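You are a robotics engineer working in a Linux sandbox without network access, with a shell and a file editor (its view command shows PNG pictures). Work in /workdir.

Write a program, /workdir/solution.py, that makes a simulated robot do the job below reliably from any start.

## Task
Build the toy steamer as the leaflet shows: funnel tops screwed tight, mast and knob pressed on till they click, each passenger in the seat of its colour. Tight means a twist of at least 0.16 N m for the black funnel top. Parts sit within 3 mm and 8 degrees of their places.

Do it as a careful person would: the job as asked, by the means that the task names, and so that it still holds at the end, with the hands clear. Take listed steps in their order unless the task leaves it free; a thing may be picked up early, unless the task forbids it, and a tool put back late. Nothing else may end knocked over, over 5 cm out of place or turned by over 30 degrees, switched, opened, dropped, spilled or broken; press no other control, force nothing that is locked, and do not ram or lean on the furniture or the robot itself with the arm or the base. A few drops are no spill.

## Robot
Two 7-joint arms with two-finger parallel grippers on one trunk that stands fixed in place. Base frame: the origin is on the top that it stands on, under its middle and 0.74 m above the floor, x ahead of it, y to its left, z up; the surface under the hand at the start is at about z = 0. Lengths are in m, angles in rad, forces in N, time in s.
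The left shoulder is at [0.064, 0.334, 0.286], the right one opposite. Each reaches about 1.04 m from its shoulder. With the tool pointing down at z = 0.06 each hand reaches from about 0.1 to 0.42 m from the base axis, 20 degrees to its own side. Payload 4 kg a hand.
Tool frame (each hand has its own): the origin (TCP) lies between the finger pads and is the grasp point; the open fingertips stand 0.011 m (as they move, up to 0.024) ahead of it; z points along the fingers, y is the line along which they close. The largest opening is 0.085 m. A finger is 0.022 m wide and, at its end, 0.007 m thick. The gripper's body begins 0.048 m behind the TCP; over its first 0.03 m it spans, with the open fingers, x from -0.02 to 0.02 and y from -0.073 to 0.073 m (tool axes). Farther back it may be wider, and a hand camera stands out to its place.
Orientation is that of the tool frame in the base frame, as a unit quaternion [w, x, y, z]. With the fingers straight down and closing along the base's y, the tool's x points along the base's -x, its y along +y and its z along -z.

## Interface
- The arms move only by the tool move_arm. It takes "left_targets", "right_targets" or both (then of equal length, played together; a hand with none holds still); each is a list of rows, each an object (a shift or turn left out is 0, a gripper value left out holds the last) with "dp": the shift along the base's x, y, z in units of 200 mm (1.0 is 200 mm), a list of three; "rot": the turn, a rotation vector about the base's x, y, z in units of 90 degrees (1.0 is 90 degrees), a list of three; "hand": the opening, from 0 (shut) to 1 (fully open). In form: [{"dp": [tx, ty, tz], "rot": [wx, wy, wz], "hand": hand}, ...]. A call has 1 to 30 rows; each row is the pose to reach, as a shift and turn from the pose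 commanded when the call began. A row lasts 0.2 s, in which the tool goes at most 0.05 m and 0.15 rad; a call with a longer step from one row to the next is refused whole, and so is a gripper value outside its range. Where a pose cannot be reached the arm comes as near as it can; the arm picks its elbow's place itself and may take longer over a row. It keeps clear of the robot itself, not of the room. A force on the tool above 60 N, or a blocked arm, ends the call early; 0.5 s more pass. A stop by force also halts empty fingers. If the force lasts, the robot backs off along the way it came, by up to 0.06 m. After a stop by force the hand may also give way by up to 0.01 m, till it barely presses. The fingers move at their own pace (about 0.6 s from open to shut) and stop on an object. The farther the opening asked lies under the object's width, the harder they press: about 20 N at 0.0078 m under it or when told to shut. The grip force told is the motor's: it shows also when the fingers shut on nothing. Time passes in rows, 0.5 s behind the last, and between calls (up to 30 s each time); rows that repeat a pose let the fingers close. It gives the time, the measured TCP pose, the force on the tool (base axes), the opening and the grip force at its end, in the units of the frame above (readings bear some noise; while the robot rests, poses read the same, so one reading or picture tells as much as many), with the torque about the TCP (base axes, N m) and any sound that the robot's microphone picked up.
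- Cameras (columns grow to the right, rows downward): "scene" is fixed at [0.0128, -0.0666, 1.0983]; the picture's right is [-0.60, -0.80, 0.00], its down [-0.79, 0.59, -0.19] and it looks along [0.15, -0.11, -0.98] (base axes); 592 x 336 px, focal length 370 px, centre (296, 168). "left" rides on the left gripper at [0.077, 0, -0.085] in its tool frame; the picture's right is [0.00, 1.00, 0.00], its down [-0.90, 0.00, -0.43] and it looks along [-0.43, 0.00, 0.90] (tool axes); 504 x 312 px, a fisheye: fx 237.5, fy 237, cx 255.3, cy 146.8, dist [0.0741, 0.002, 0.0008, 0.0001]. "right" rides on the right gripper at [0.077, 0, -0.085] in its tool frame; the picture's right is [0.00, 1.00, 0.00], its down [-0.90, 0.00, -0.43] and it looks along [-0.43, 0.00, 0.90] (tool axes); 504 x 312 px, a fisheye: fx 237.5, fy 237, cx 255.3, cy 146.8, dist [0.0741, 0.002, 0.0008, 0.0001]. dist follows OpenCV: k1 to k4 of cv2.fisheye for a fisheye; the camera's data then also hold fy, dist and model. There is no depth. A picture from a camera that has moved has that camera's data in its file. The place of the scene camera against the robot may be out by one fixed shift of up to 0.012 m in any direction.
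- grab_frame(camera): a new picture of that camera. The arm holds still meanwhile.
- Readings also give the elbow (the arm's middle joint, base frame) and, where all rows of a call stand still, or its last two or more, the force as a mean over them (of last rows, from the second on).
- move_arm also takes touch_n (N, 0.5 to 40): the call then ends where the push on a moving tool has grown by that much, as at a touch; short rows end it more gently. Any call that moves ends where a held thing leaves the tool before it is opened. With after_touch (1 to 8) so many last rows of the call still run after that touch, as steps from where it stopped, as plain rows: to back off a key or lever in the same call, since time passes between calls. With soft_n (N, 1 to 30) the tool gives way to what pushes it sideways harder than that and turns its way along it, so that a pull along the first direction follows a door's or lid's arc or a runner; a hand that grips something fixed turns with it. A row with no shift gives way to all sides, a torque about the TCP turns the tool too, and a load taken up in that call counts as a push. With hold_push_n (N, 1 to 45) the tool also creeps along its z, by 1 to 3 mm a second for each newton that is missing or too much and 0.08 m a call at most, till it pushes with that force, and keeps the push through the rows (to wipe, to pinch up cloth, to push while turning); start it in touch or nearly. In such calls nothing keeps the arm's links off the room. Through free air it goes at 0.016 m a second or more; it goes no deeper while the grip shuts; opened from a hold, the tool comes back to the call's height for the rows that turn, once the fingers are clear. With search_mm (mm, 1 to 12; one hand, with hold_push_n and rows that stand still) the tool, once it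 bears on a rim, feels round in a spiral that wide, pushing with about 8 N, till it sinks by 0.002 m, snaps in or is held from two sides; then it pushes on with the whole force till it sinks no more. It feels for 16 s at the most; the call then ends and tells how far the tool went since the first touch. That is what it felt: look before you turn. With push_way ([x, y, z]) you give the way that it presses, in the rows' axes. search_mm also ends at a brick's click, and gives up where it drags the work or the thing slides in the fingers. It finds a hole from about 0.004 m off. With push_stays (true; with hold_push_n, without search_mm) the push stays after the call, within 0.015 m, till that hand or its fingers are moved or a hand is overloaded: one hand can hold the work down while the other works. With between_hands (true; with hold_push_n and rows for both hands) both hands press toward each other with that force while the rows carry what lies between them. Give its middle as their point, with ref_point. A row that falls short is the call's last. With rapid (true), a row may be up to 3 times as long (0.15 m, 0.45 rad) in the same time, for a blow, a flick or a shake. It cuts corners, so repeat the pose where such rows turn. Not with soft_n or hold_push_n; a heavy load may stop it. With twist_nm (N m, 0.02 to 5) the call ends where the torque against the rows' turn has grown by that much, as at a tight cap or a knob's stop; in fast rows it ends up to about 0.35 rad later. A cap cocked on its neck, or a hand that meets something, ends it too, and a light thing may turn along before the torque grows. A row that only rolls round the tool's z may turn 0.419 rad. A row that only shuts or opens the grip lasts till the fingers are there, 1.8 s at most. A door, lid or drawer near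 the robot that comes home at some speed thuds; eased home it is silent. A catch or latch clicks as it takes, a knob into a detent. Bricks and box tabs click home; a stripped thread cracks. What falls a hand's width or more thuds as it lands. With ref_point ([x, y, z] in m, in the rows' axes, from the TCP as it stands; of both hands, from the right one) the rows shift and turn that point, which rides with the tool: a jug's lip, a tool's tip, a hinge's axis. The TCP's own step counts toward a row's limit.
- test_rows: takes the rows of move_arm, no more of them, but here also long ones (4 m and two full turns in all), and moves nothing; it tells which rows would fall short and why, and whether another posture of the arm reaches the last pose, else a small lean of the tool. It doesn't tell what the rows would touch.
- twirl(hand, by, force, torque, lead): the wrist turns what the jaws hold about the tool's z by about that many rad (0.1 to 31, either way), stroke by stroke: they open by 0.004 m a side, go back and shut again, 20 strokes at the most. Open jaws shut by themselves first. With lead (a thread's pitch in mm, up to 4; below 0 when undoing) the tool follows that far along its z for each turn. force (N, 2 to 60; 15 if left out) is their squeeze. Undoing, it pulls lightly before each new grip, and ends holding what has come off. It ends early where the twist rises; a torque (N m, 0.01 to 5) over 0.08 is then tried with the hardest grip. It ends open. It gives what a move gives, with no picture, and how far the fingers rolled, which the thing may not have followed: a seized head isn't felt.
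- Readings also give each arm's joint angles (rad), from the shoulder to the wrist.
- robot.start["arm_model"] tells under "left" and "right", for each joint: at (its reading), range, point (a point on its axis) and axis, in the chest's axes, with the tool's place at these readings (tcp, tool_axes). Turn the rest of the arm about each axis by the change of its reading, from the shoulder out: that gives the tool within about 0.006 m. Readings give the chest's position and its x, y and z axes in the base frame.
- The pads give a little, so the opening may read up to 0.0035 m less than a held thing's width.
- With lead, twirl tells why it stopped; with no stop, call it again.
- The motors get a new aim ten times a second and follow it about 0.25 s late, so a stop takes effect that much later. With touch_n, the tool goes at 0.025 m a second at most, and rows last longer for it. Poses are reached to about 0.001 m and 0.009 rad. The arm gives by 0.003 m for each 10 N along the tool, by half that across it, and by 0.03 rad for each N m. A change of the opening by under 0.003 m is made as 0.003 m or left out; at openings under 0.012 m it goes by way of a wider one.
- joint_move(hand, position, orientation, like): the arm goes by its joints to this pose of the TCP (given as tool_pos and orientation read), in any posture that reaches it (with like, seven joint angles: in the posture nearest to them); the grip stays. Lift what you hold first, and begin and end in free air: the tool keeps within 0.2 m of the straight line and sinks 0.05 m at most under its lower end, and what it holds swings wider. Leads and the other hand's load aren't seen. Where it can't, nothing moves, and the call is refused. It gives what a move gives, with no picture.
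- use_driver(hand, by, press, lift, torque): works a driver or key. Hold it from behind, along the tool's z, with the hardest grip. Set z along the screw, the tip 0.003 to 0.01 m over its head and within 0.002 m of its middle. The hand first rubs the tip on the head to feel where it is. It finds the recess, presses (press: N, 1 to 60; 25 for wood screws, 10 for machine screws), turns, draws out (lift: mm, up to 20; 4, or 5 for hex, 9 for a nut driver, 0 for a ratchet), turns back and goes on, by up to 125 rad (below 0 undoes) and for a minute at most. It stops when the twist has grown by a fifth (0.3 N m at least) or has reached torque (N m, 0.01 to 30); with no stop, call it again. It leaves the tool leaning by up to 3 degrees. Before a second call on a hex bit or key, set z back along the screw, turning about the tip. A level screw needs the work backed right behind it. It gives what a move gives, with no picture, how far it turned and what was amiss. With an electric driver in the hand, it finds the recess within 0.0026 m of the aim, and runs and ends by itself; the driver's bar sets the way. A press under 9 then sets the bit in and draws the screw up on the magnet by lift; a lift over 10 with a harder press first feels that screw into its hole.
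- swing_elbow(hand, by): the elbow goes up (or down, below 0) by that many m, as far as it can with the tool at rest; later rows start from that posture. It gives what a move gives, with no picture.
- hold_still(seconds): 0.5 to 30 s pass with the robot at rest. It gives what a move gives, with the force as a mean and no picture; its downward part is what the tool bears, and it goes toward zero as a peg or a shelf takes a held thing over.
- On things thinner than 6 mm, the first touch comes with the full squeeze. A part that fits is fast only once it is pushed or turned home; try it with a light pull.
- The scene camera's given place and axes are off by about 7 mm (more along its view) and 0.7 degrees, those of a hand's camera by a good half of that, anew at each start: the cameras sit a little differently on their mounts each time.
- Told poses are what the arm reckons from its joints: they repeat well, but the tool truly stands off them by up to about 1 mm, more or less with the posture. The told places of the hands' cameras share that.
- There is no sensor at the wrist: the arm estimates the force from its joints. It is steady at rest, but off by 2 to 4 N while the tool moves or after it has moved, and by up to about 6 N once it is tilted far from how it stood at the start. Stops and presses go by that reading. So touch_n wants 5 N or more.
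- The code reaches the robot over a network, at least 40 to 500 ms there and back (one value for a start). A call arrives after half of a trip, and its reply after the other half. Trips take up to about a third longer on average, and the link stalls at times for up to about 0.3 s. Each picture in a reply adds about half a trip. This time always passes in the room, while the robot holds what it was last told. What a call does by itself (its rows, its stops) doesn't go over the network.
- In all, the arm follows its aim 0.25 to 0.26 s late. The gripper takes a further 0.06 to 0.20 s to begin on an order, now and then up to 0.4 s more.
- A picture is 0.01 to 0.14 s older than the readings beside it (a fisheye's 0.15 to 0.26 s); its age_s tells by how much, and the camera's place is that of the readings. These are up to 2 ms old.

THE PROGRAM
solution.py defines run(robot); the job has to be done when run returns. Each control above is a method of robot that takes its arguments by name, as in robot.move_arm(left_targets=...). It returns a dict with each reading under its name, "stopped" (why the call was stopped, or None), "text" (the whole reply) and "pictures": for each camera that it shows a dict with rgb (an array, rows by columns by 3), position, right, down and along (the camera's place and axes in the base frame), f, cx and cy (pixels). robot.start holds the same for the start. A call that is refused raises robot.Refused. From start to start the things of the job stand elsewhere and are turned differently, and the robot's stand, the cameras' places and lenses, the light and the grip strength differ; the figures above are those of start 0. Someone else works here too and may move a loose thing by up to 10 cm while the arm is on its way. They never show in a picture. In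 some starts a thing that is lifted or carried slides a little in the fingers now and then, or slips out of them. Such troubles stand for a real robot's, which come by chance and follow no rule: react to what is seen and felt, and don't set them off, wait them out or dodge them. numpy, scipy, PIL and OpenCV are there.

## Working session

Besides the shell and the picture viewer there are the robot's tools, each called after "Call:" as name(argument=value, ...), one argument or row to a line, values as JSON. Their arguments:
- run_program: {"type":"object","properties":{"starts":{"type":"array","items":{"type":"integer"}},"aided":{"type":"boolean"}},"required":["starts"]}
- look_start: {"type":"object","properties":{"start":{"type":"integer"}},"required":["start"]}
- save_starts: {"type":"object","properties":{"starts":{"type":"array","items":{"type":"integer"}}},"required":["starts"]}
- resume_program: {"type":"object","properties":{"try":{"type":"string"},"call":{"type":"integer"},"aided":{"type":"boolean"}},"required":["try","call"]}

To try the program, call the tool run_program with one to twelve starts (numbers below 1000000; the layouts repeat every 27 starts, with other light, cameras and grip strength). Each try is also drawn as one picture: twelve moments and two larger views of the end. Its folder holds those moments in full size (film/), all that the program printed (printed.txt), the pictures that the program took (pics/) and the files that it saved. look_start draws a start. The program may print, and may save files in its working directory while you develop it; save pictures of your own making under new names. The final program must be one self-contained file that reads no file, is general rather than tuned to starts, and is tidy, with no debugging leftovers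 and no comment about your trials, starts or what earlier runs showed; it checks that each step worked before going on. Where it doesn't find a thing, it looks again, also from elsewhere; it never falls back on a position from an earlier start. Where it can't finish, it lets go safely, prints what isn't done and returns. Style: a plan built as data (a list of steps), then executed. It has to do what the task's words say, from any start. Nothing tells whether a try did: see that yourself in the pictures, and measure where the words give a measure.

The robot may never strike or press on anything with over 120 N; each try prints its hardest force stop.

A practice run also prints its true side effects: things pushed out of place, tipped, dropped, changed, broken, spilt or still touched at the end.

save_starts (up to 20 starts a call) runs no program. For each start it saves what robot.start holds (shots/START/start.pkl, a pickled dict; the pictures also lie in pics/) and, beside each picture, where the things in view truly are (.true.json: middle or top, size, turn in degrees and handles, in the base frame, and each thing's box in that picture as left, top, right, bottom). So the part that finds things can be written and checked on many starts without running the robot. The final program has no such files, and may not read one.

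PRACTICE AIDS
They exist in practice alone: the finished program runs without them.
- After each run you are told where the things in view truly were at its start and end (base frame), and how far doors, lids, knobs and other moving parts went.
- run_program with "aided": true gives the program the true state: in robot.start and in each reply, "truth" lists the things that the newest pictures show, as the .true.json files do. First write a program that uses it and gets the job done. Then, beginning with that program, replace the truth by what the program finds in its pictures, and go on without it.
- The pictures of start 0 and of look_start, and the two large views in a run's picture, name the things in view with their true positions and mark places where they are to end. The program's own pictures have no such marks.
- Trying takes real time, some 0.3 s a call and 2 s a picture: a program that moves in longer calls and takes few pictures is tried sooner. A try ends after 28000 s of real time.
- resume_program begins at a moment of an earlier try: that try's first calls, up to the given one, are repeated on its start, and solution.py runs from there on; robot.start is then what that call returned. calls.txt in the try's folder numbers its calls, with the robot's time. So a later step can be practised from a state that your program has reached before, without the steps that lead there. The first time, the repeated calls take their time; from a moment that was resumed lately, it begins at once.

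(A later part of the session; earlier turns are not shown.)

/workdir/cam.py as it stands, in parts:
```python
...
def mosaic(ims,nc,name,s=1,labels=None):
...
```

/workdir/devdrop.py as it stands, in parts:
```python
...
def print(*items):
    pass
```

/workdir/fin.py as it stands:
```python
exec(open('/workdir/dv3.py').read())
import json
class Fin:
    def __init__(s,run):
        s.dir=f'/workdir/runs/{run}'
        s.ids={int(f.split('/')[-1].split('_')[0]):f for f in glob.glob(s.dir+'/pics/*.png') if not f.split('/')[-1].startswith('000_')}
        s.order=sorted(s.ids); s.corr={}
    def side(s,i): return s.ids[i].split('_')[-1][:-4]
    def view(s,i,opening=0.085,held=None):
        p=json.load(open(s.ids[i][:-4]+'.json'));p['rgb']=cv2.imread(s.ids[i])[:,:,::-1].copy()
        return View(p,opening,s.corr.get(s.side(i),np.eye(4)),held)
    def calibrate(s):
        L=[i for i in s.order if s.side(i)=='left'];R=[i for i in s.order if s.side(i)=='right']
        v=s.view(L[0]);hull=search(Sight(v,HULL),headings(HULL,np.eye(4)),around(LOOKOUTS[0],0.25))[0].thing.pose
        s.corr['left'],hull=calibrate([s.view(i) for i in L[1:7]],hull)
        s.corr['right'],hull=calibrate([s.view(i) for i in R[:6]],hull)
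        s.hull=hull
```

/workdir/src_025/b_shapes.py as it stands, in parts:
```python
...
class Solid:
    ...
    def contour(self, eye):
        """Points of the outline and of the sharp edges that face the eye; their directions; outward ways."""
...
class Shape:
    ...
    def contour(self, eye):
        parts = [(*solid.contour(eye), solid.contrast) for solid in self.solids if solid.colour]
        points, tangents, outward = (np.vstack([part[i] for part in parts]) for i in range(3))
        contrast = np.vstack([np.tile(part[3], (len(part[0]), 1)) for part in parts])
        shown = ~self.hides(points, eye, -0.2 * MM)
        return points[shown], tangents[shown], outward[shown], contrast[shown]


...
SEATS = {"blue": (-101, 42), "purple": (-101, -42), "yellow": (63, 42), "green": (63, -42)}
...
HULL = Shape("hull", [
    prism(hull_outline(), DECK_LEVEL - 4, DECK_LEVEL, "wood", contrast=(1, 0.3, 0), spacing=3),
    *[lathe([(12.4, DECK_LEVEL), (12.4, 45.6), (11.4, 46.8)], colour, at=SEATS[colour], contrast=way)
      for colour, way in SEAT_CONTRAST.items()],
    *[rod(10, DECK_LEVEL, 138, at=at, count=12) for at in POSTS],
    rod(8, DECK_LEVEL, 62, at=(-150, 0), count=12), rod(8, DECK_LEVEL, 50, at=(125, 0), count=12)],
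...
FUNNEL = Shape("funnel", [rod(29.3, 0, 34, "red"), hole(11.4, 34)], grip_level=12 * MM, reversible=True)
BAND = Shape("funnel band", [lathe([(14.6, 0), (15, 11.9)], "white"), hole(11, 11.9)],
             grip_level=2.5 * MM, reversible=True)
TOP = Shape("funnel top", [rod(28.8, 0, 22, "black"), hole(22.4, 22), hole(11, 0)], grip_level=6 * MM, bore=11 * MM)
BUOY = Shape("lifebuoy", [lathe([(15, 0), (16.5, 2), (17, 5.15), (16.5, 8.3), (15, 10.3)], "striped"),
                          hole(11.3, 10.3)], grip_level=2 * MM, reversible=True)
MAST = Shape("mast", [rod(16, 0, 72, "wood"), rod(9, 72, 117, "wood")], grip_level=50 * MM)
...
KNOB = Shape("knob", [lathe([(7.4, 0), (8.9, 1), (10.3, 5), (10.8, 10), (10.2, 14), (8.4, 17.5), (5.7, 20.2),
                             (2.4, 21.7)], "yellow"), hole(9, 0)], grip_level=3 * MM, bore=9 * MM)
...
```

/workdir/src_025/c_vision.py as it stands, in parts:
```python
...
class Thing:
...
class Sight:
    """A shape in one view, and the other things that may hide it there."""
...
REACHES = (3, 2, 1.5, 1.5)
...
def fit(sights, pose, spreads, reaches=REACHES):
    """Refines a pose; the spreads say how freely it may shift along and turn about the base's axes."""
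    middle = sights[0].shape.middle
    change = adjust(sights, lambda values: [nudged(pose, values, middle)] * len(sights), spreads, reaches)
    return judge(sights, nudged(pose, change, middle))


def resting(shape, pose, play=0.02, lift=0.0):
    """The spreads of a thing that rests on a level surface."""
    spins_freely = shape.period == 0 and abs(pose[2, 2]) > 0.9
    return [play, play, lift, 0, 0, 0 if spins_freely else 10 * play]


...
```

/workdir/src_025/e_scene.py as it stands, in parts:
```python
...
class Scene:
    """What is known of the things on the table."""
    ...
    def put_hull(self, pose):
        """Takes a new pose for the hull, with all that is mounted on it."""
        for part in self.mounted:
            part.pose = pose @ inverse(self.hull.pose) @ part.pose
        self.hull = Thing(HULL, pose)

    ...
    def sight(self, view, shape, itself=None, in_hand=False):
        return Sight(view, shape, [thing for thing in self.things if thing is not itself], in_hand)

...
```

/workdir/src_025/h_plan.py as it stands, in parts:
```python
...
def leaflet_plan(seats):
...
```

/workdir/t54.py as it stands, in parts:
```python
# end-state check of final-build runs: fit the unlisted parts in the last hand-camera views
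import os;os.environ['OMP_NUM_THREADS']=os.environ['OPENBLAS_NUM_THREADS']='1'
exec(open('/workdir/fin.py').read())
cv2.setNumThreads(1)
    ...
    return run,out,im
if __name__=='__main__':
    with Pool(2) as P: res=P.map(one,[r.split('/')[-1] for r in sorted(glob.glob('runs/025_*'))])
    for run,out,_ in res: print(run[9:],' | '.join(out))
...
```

View /workdir/v/a.png

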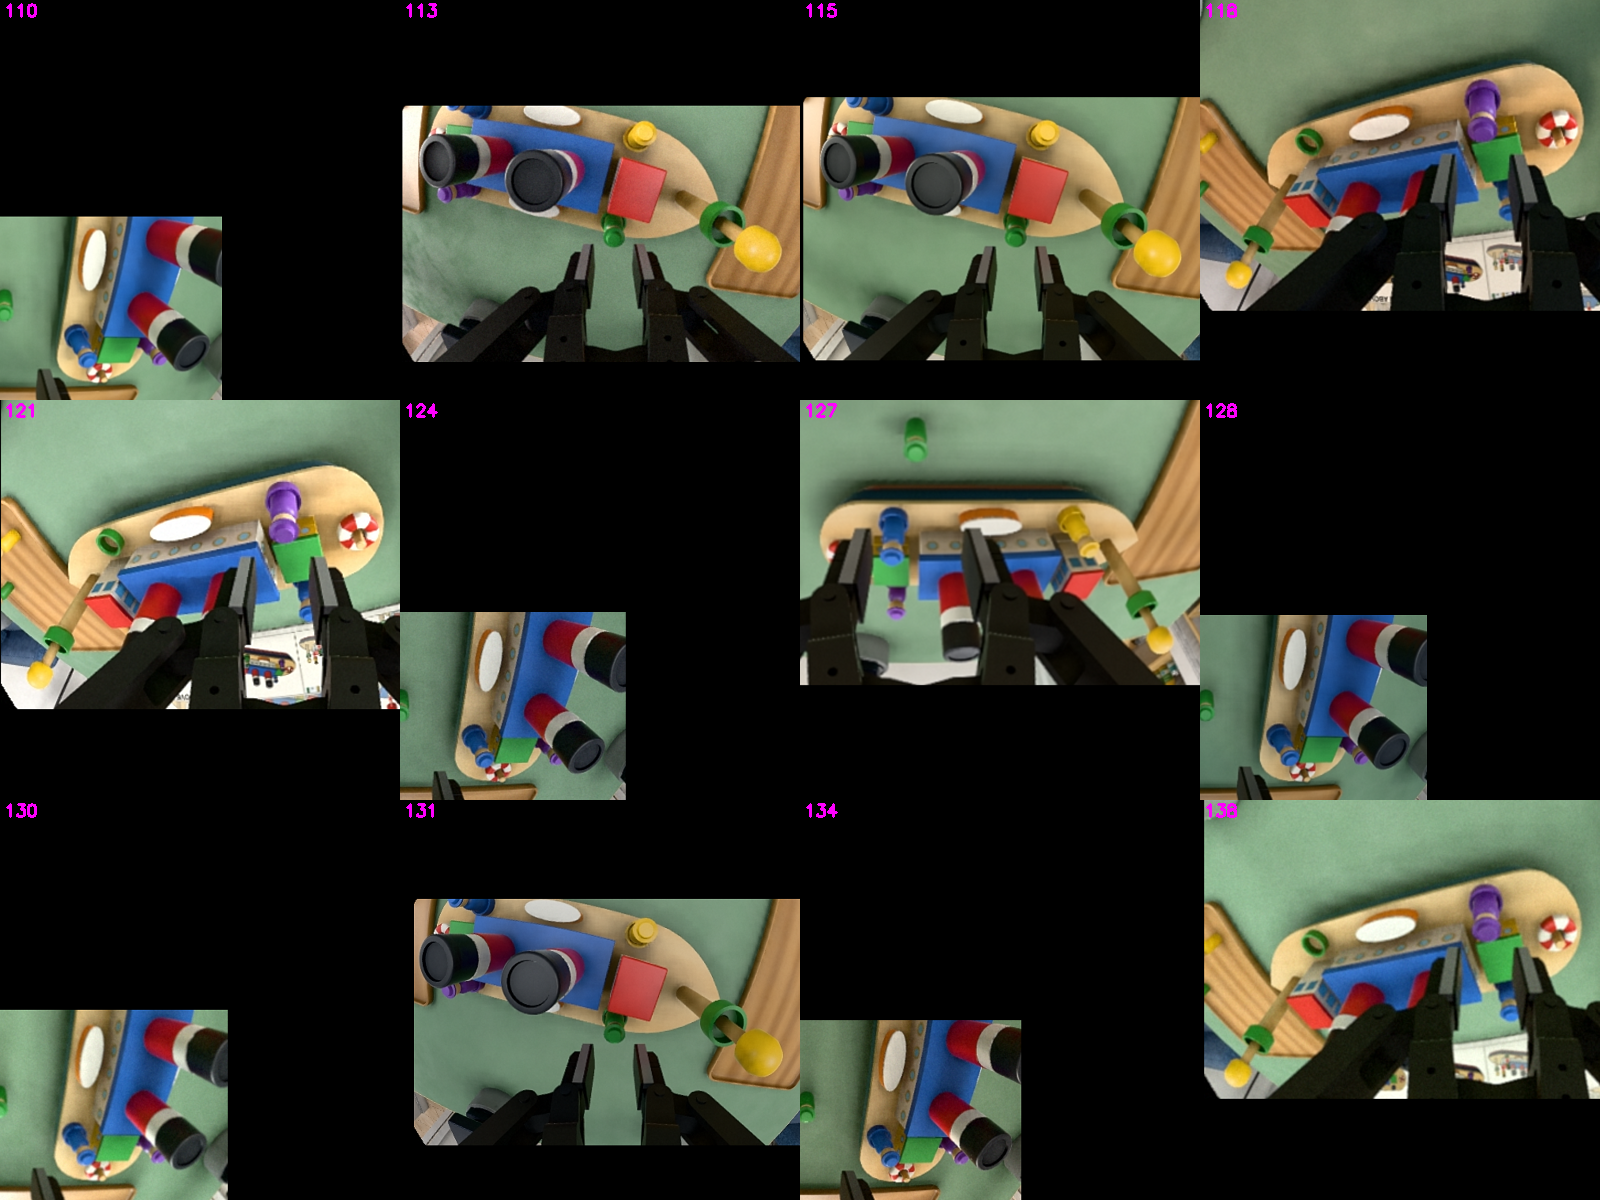

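```bash
cd /workdir && cat > t55.py <<'EOF'
# as t54, with all views since each part went on and the hull refitted per view
import os;os.environ['OMP_NUM_THREADS']=os.environ['OPENBLAS_NUM_THREADS']='1'
exec(open('/workdir/fin.py').read())
cv2.setNumThreads(1)
from multiprocessing import Pool
def one(run):
    F=Fin(run);F.calibrate();plan=leaflet_plan(SEATS)
    tw=max(int(l.split()[0]) for l in open(F.dir+'/calls.txt') if 'twirl' in l)
    res={}
    for i in [i for i in F.order if i>tw]:
        v=F.view(i,0.035);S=Scene([(0.064,0.334),(0.064,-0.334)],[]);S.hull=Thing(HULL,F.hull);S.mounted=[Thing(s.part,F.hull@s.seat) for s in plan]
        m=fit([S.sight(v,HULL,S.hull)],F.hull,resting(HULL,F.hull,0.002),(5,*REACHES))
        if not(m.shown>0.15 and m.on_edges>0.6): continue
        S.put_hull(m.thing.pose)
        for k,t in enumerate(S.mounted):
            if t.shape not in (BAND,TOP,BUOY,MAST,KNOB): continue
            s=Sight(v,t.shape,[o for o in S.mounted if o is not t and (t.shape is not BAND or o.shape is not FUNNEL)])
            if s.contour(t.pose)[-1]<(0.12 if t.shape is BAND else 0.3): continue
            m=fit([s],t.pose,[.0003,.0003,.005,0,0,0],(5,4,*REACHES))
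            if m.on_edges>0.65 and m.in_colour>0.4: res.setdefault(k,[]).append((m.thing.pose-t.pose)[2,3]*1000)
    out=[f"{plan[k].part.name[-4:].strip()} "+(f"{np.median(res[k]):+.1f}({len(res[k])})" if k in res else 'unseen') for k in (8,9,10,11,12,13,15)]
    im=cv2.imread(sorted(glob.glob(F.dir+'/film/*.png'))[-1])[:,:,::-1]
    y=F.hull[1,3]+0.15;c=np.array([283-y*230,200+y*170]);N=400;s=N/170
    return run,out,cv2.warpAffine(np.ascontiguousarray(im),np.array([[s,0,N/2-s*c[0]],[0,s,N/2-s*c[1]]]),(N,N),flags=cv2.INTER_CUBIC)
if __name__=='__main__':
    with Pool(2) as P: res=P.map(one,[r.split('/')[-1] for r in sorted(glob.glob('runs/025_*'))])
    for run,out,_ in res: print(run[9:],' | '.join(out))
    mosaic([r[2] for r in res],4,'/workdir/v/b.png',1,labels=[r[0][9:] for r in res])
EOF
time timeout 560 python t55.py
```

```text
110 band +0.4(11) | band +0.1(16) | top -0.4(11) | top -0.5(11) | buoy +0.7(8) | mast +0.5(8) | knob -1.5(1)
113 band -1.7(13) | band -1.1(16) | top -0.9(14) | top -0.5(11) | buoy +0.9(7) | mast +0.5(11) | knob -0.5(5)
115 band -1.2(13) | band -0.9(15) | top -0.7(15) | top -0.7(12) | buoy +0.5(4) | mast +0.4(14) | knob -0.7(5)
118 band -0.5(12) | band -0.9(15) | top -0.6(11) | top -0.8(10) | buoy +0.9(10) | mast +0.6(8) | knob -1.1(3)
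121 band -0.7(12) | band -0.5(15) | top -0.5(11) | top -0.5(9) | buoy +0.7(7) | mast +0.7(10) | knob -0.7(3)
124 band -1.2(13) | band -0.7(16) | top -0.6(11) | top -0.8(10) | buoy +0.5(10) | mast +0.6(10) | knob -0.4(3)
127 band -1.5(11) | band -1.4(12) | top -1.0(12) | top -1.1(11) | buoy +0.4(2) | mast +0.7(13) | knob -1.4(2)
128 band -0.4(13) | band -0.7(16) | top -0.5(11) | top -0.8(11) | buoy +0.4(7) | mast +0.7(8) | knob -0.6(2)
130 band -0.5(12) | band -0.5(15) | top -0.8(11) | top -0.9(11) | buoy +0.6(5) | mast +0.6(7) | knob -1.6(3)
131 band -0.9(14) | band -0.5(16) | top -0.5(12) | top -0.6(10) | buoy +0.6(4) | mast +0.6(13) | knob -0.6(3)
134 band -1.3(13) | band -0.5(15) | top -1.0(10) | top -1.0(11) | buoy +0.0(7) | mast +0.8(9) | knob -0.6(2)
138 band -1.5(12) | band -1.2(16) | top -1.1(12) | top -1.0(11) | buoy +0.9(6) | mast +0.7(11) | knob -1.8(1)
real	1m26.860s
user	2m43.163s
sys	0m3.688s
```

View /workdir/v/b.png

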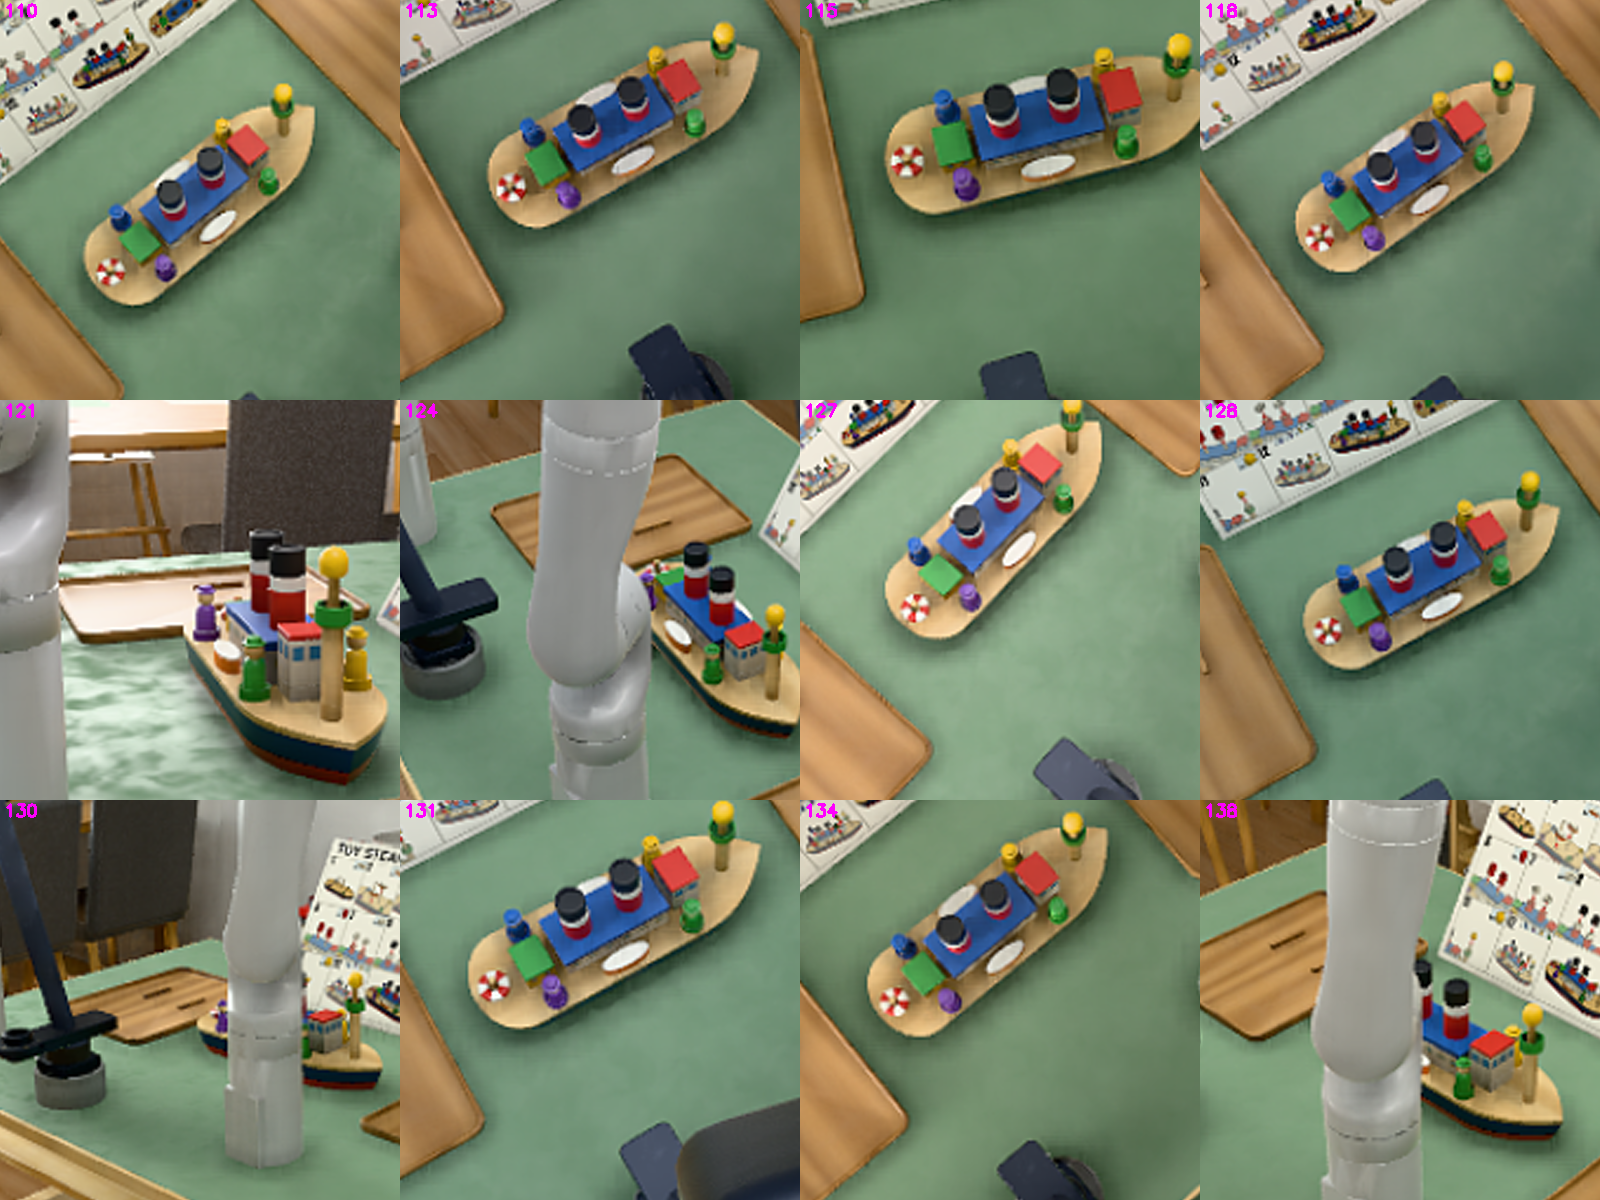

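```bash
cd /workdir && cmp solution.py runs/025_start138/solution.py && echo "solution.py is the tested one"; grep -nE "open\(|dbg|DBG|pickle|truth|TODO|start [0-9]|trial[s ]|run 0" solution.py; grep -n "^import\|^from" solution.py; awk 'length>120' solution.py | wc -l
```

```text
solution.py is the tested one
2:from contextlib import suppress
3:from dataclasses import dataclass, field
4:from functools import cached_property, lru_cache
5:from itertools import islice, permutations, product
7:import cv2
8:import numpy as np
9:from scipy.spatial.transform import Rotation
0
```

```bash
cd /workdir && python - <<'EOF'
import glob
code={'move_arm':'m','joint_move':'J','grab_frame':'p','hold_still':'','twirl':'T'}
for r in sorted(glob.glob('runs/025_*'))+['runs/020_start10']:
    L=[l.split()[3] for l in open(r+'/calls.txt') if len(l.split())>3 and l.split()[0].isdigit()]
    s=''.join(code.get(x,'?') for x in L);s=s[s.rindex('T')+1:]
    shots=s.split('p')
    print(r[5:].ljust(13),'pics',s.count('p'),' '.join(str(x.count('m'))+'J'*min(1,x.count('J')) for x in shots[:27]))
EOF
grep -n "=====\|snap" runs/020_start10/dbg.txt | sed -n '1,40p' | tail -12 | cut -c1-90
```

```text
025_start110  pics 53 1 1J 2 3 1J 2 4 1J 2 3 1J 2 6 2J 2 3 1J 2 4 3J 2 3 1J 2 6 2J 2
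025_start113  pics 49 1 1J 2 3 1J 2 4 1J 2 3 1J 2 6 2J 2 3 1J 2 4 3J 2 3 1J 2 5 4J 2
025_start115  pics 49 1 1J 2 3 1J 2 4 1J 2 3 1J 2 6 2J 2 3 1J 2 4 3J 2 3 1J 2 6 1J 2
025_start118  pics 53 1 1J 2 3 1J 2 4 1J 2 3 1J 2 6 1J 2 3 1J 2 4 3J 2 3 1J 2 6 2J 2
025_start121  pics 53 1 1J 2 3 1J 2 4 1J 2 3 1J 2 6 2J 2 3 1J 2 4 3J 2 3 1J 2 6 2J 2
025_start124  pics 53 1 1J 2 3 1J 2 4 1J 2 3 1J 2 6 1J 2 3 1J 2 4 3J 2 3 1J 2 6 2J 2
025_start127  pics 53 1 1J 2 3 1J 2 4 1J 2 3 1J 2 6 2J 2 3 1J 2 4 3J 2 3 1J 2 6 2J 2
025_start128  pics 53 1 1J 2 3 1J 2 4 1J 2 3 1J 2 5 2J 2 3 1J 2 4 3J 2 3 1J 2 6 1J 2
025_start130  pics 53 1 1J 2 3 1J 2 4 1J 2 3 1J 2 6 1J 2 3 1J 2 4 3J 2 3 1J 2 6 2J 2
025_start131  pics 49 1 1J 2 3 1J 2 4 1J 2 3 1J 2 5 2J 2 3 1J 2 4 3J 2 3 1J 2 6 1J 2
025_start134  pics 53 1 1J 2 3 1J 2 4 1J 2 3 1J 2 6 1J 2 3 1J 2 4 3J 2 3 1J 2 6 2J 2
025_start138  pics 53 1 1J 2 3 1J 2 4 1J 2 3 1J 2 5 1J 2 3 1J 2 4 3J 2 3 1J 2 6 1J 2
020_start10   pics 53 1 1J 2 3 1J 2 4 1J 2 3 1J 2 6 1J 2 3 1J 2 4 3J 2 3 1J 2 6 1J 2
257: 367 ===== funnel top (12, 0)
281: 399 ===== funnel top (-48, 0)
305: 430 ===== lifebuoy (-150, 0)
325: 457 ===== mast (125, 0)
343: 481   >> move_arm snap None
347: 488 ===== basket (125, 0)
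366: 514 ===== knob (125, 0)
382: 539   >> move_arm snap None
386: 546 ===== blue passenger (-101, 42)
404: 572 ===== purple passenger (-101, -42)
423: 600 ===== yellow passenger (63, 42)
442: 630 ===== green passenger (63, -42)
```

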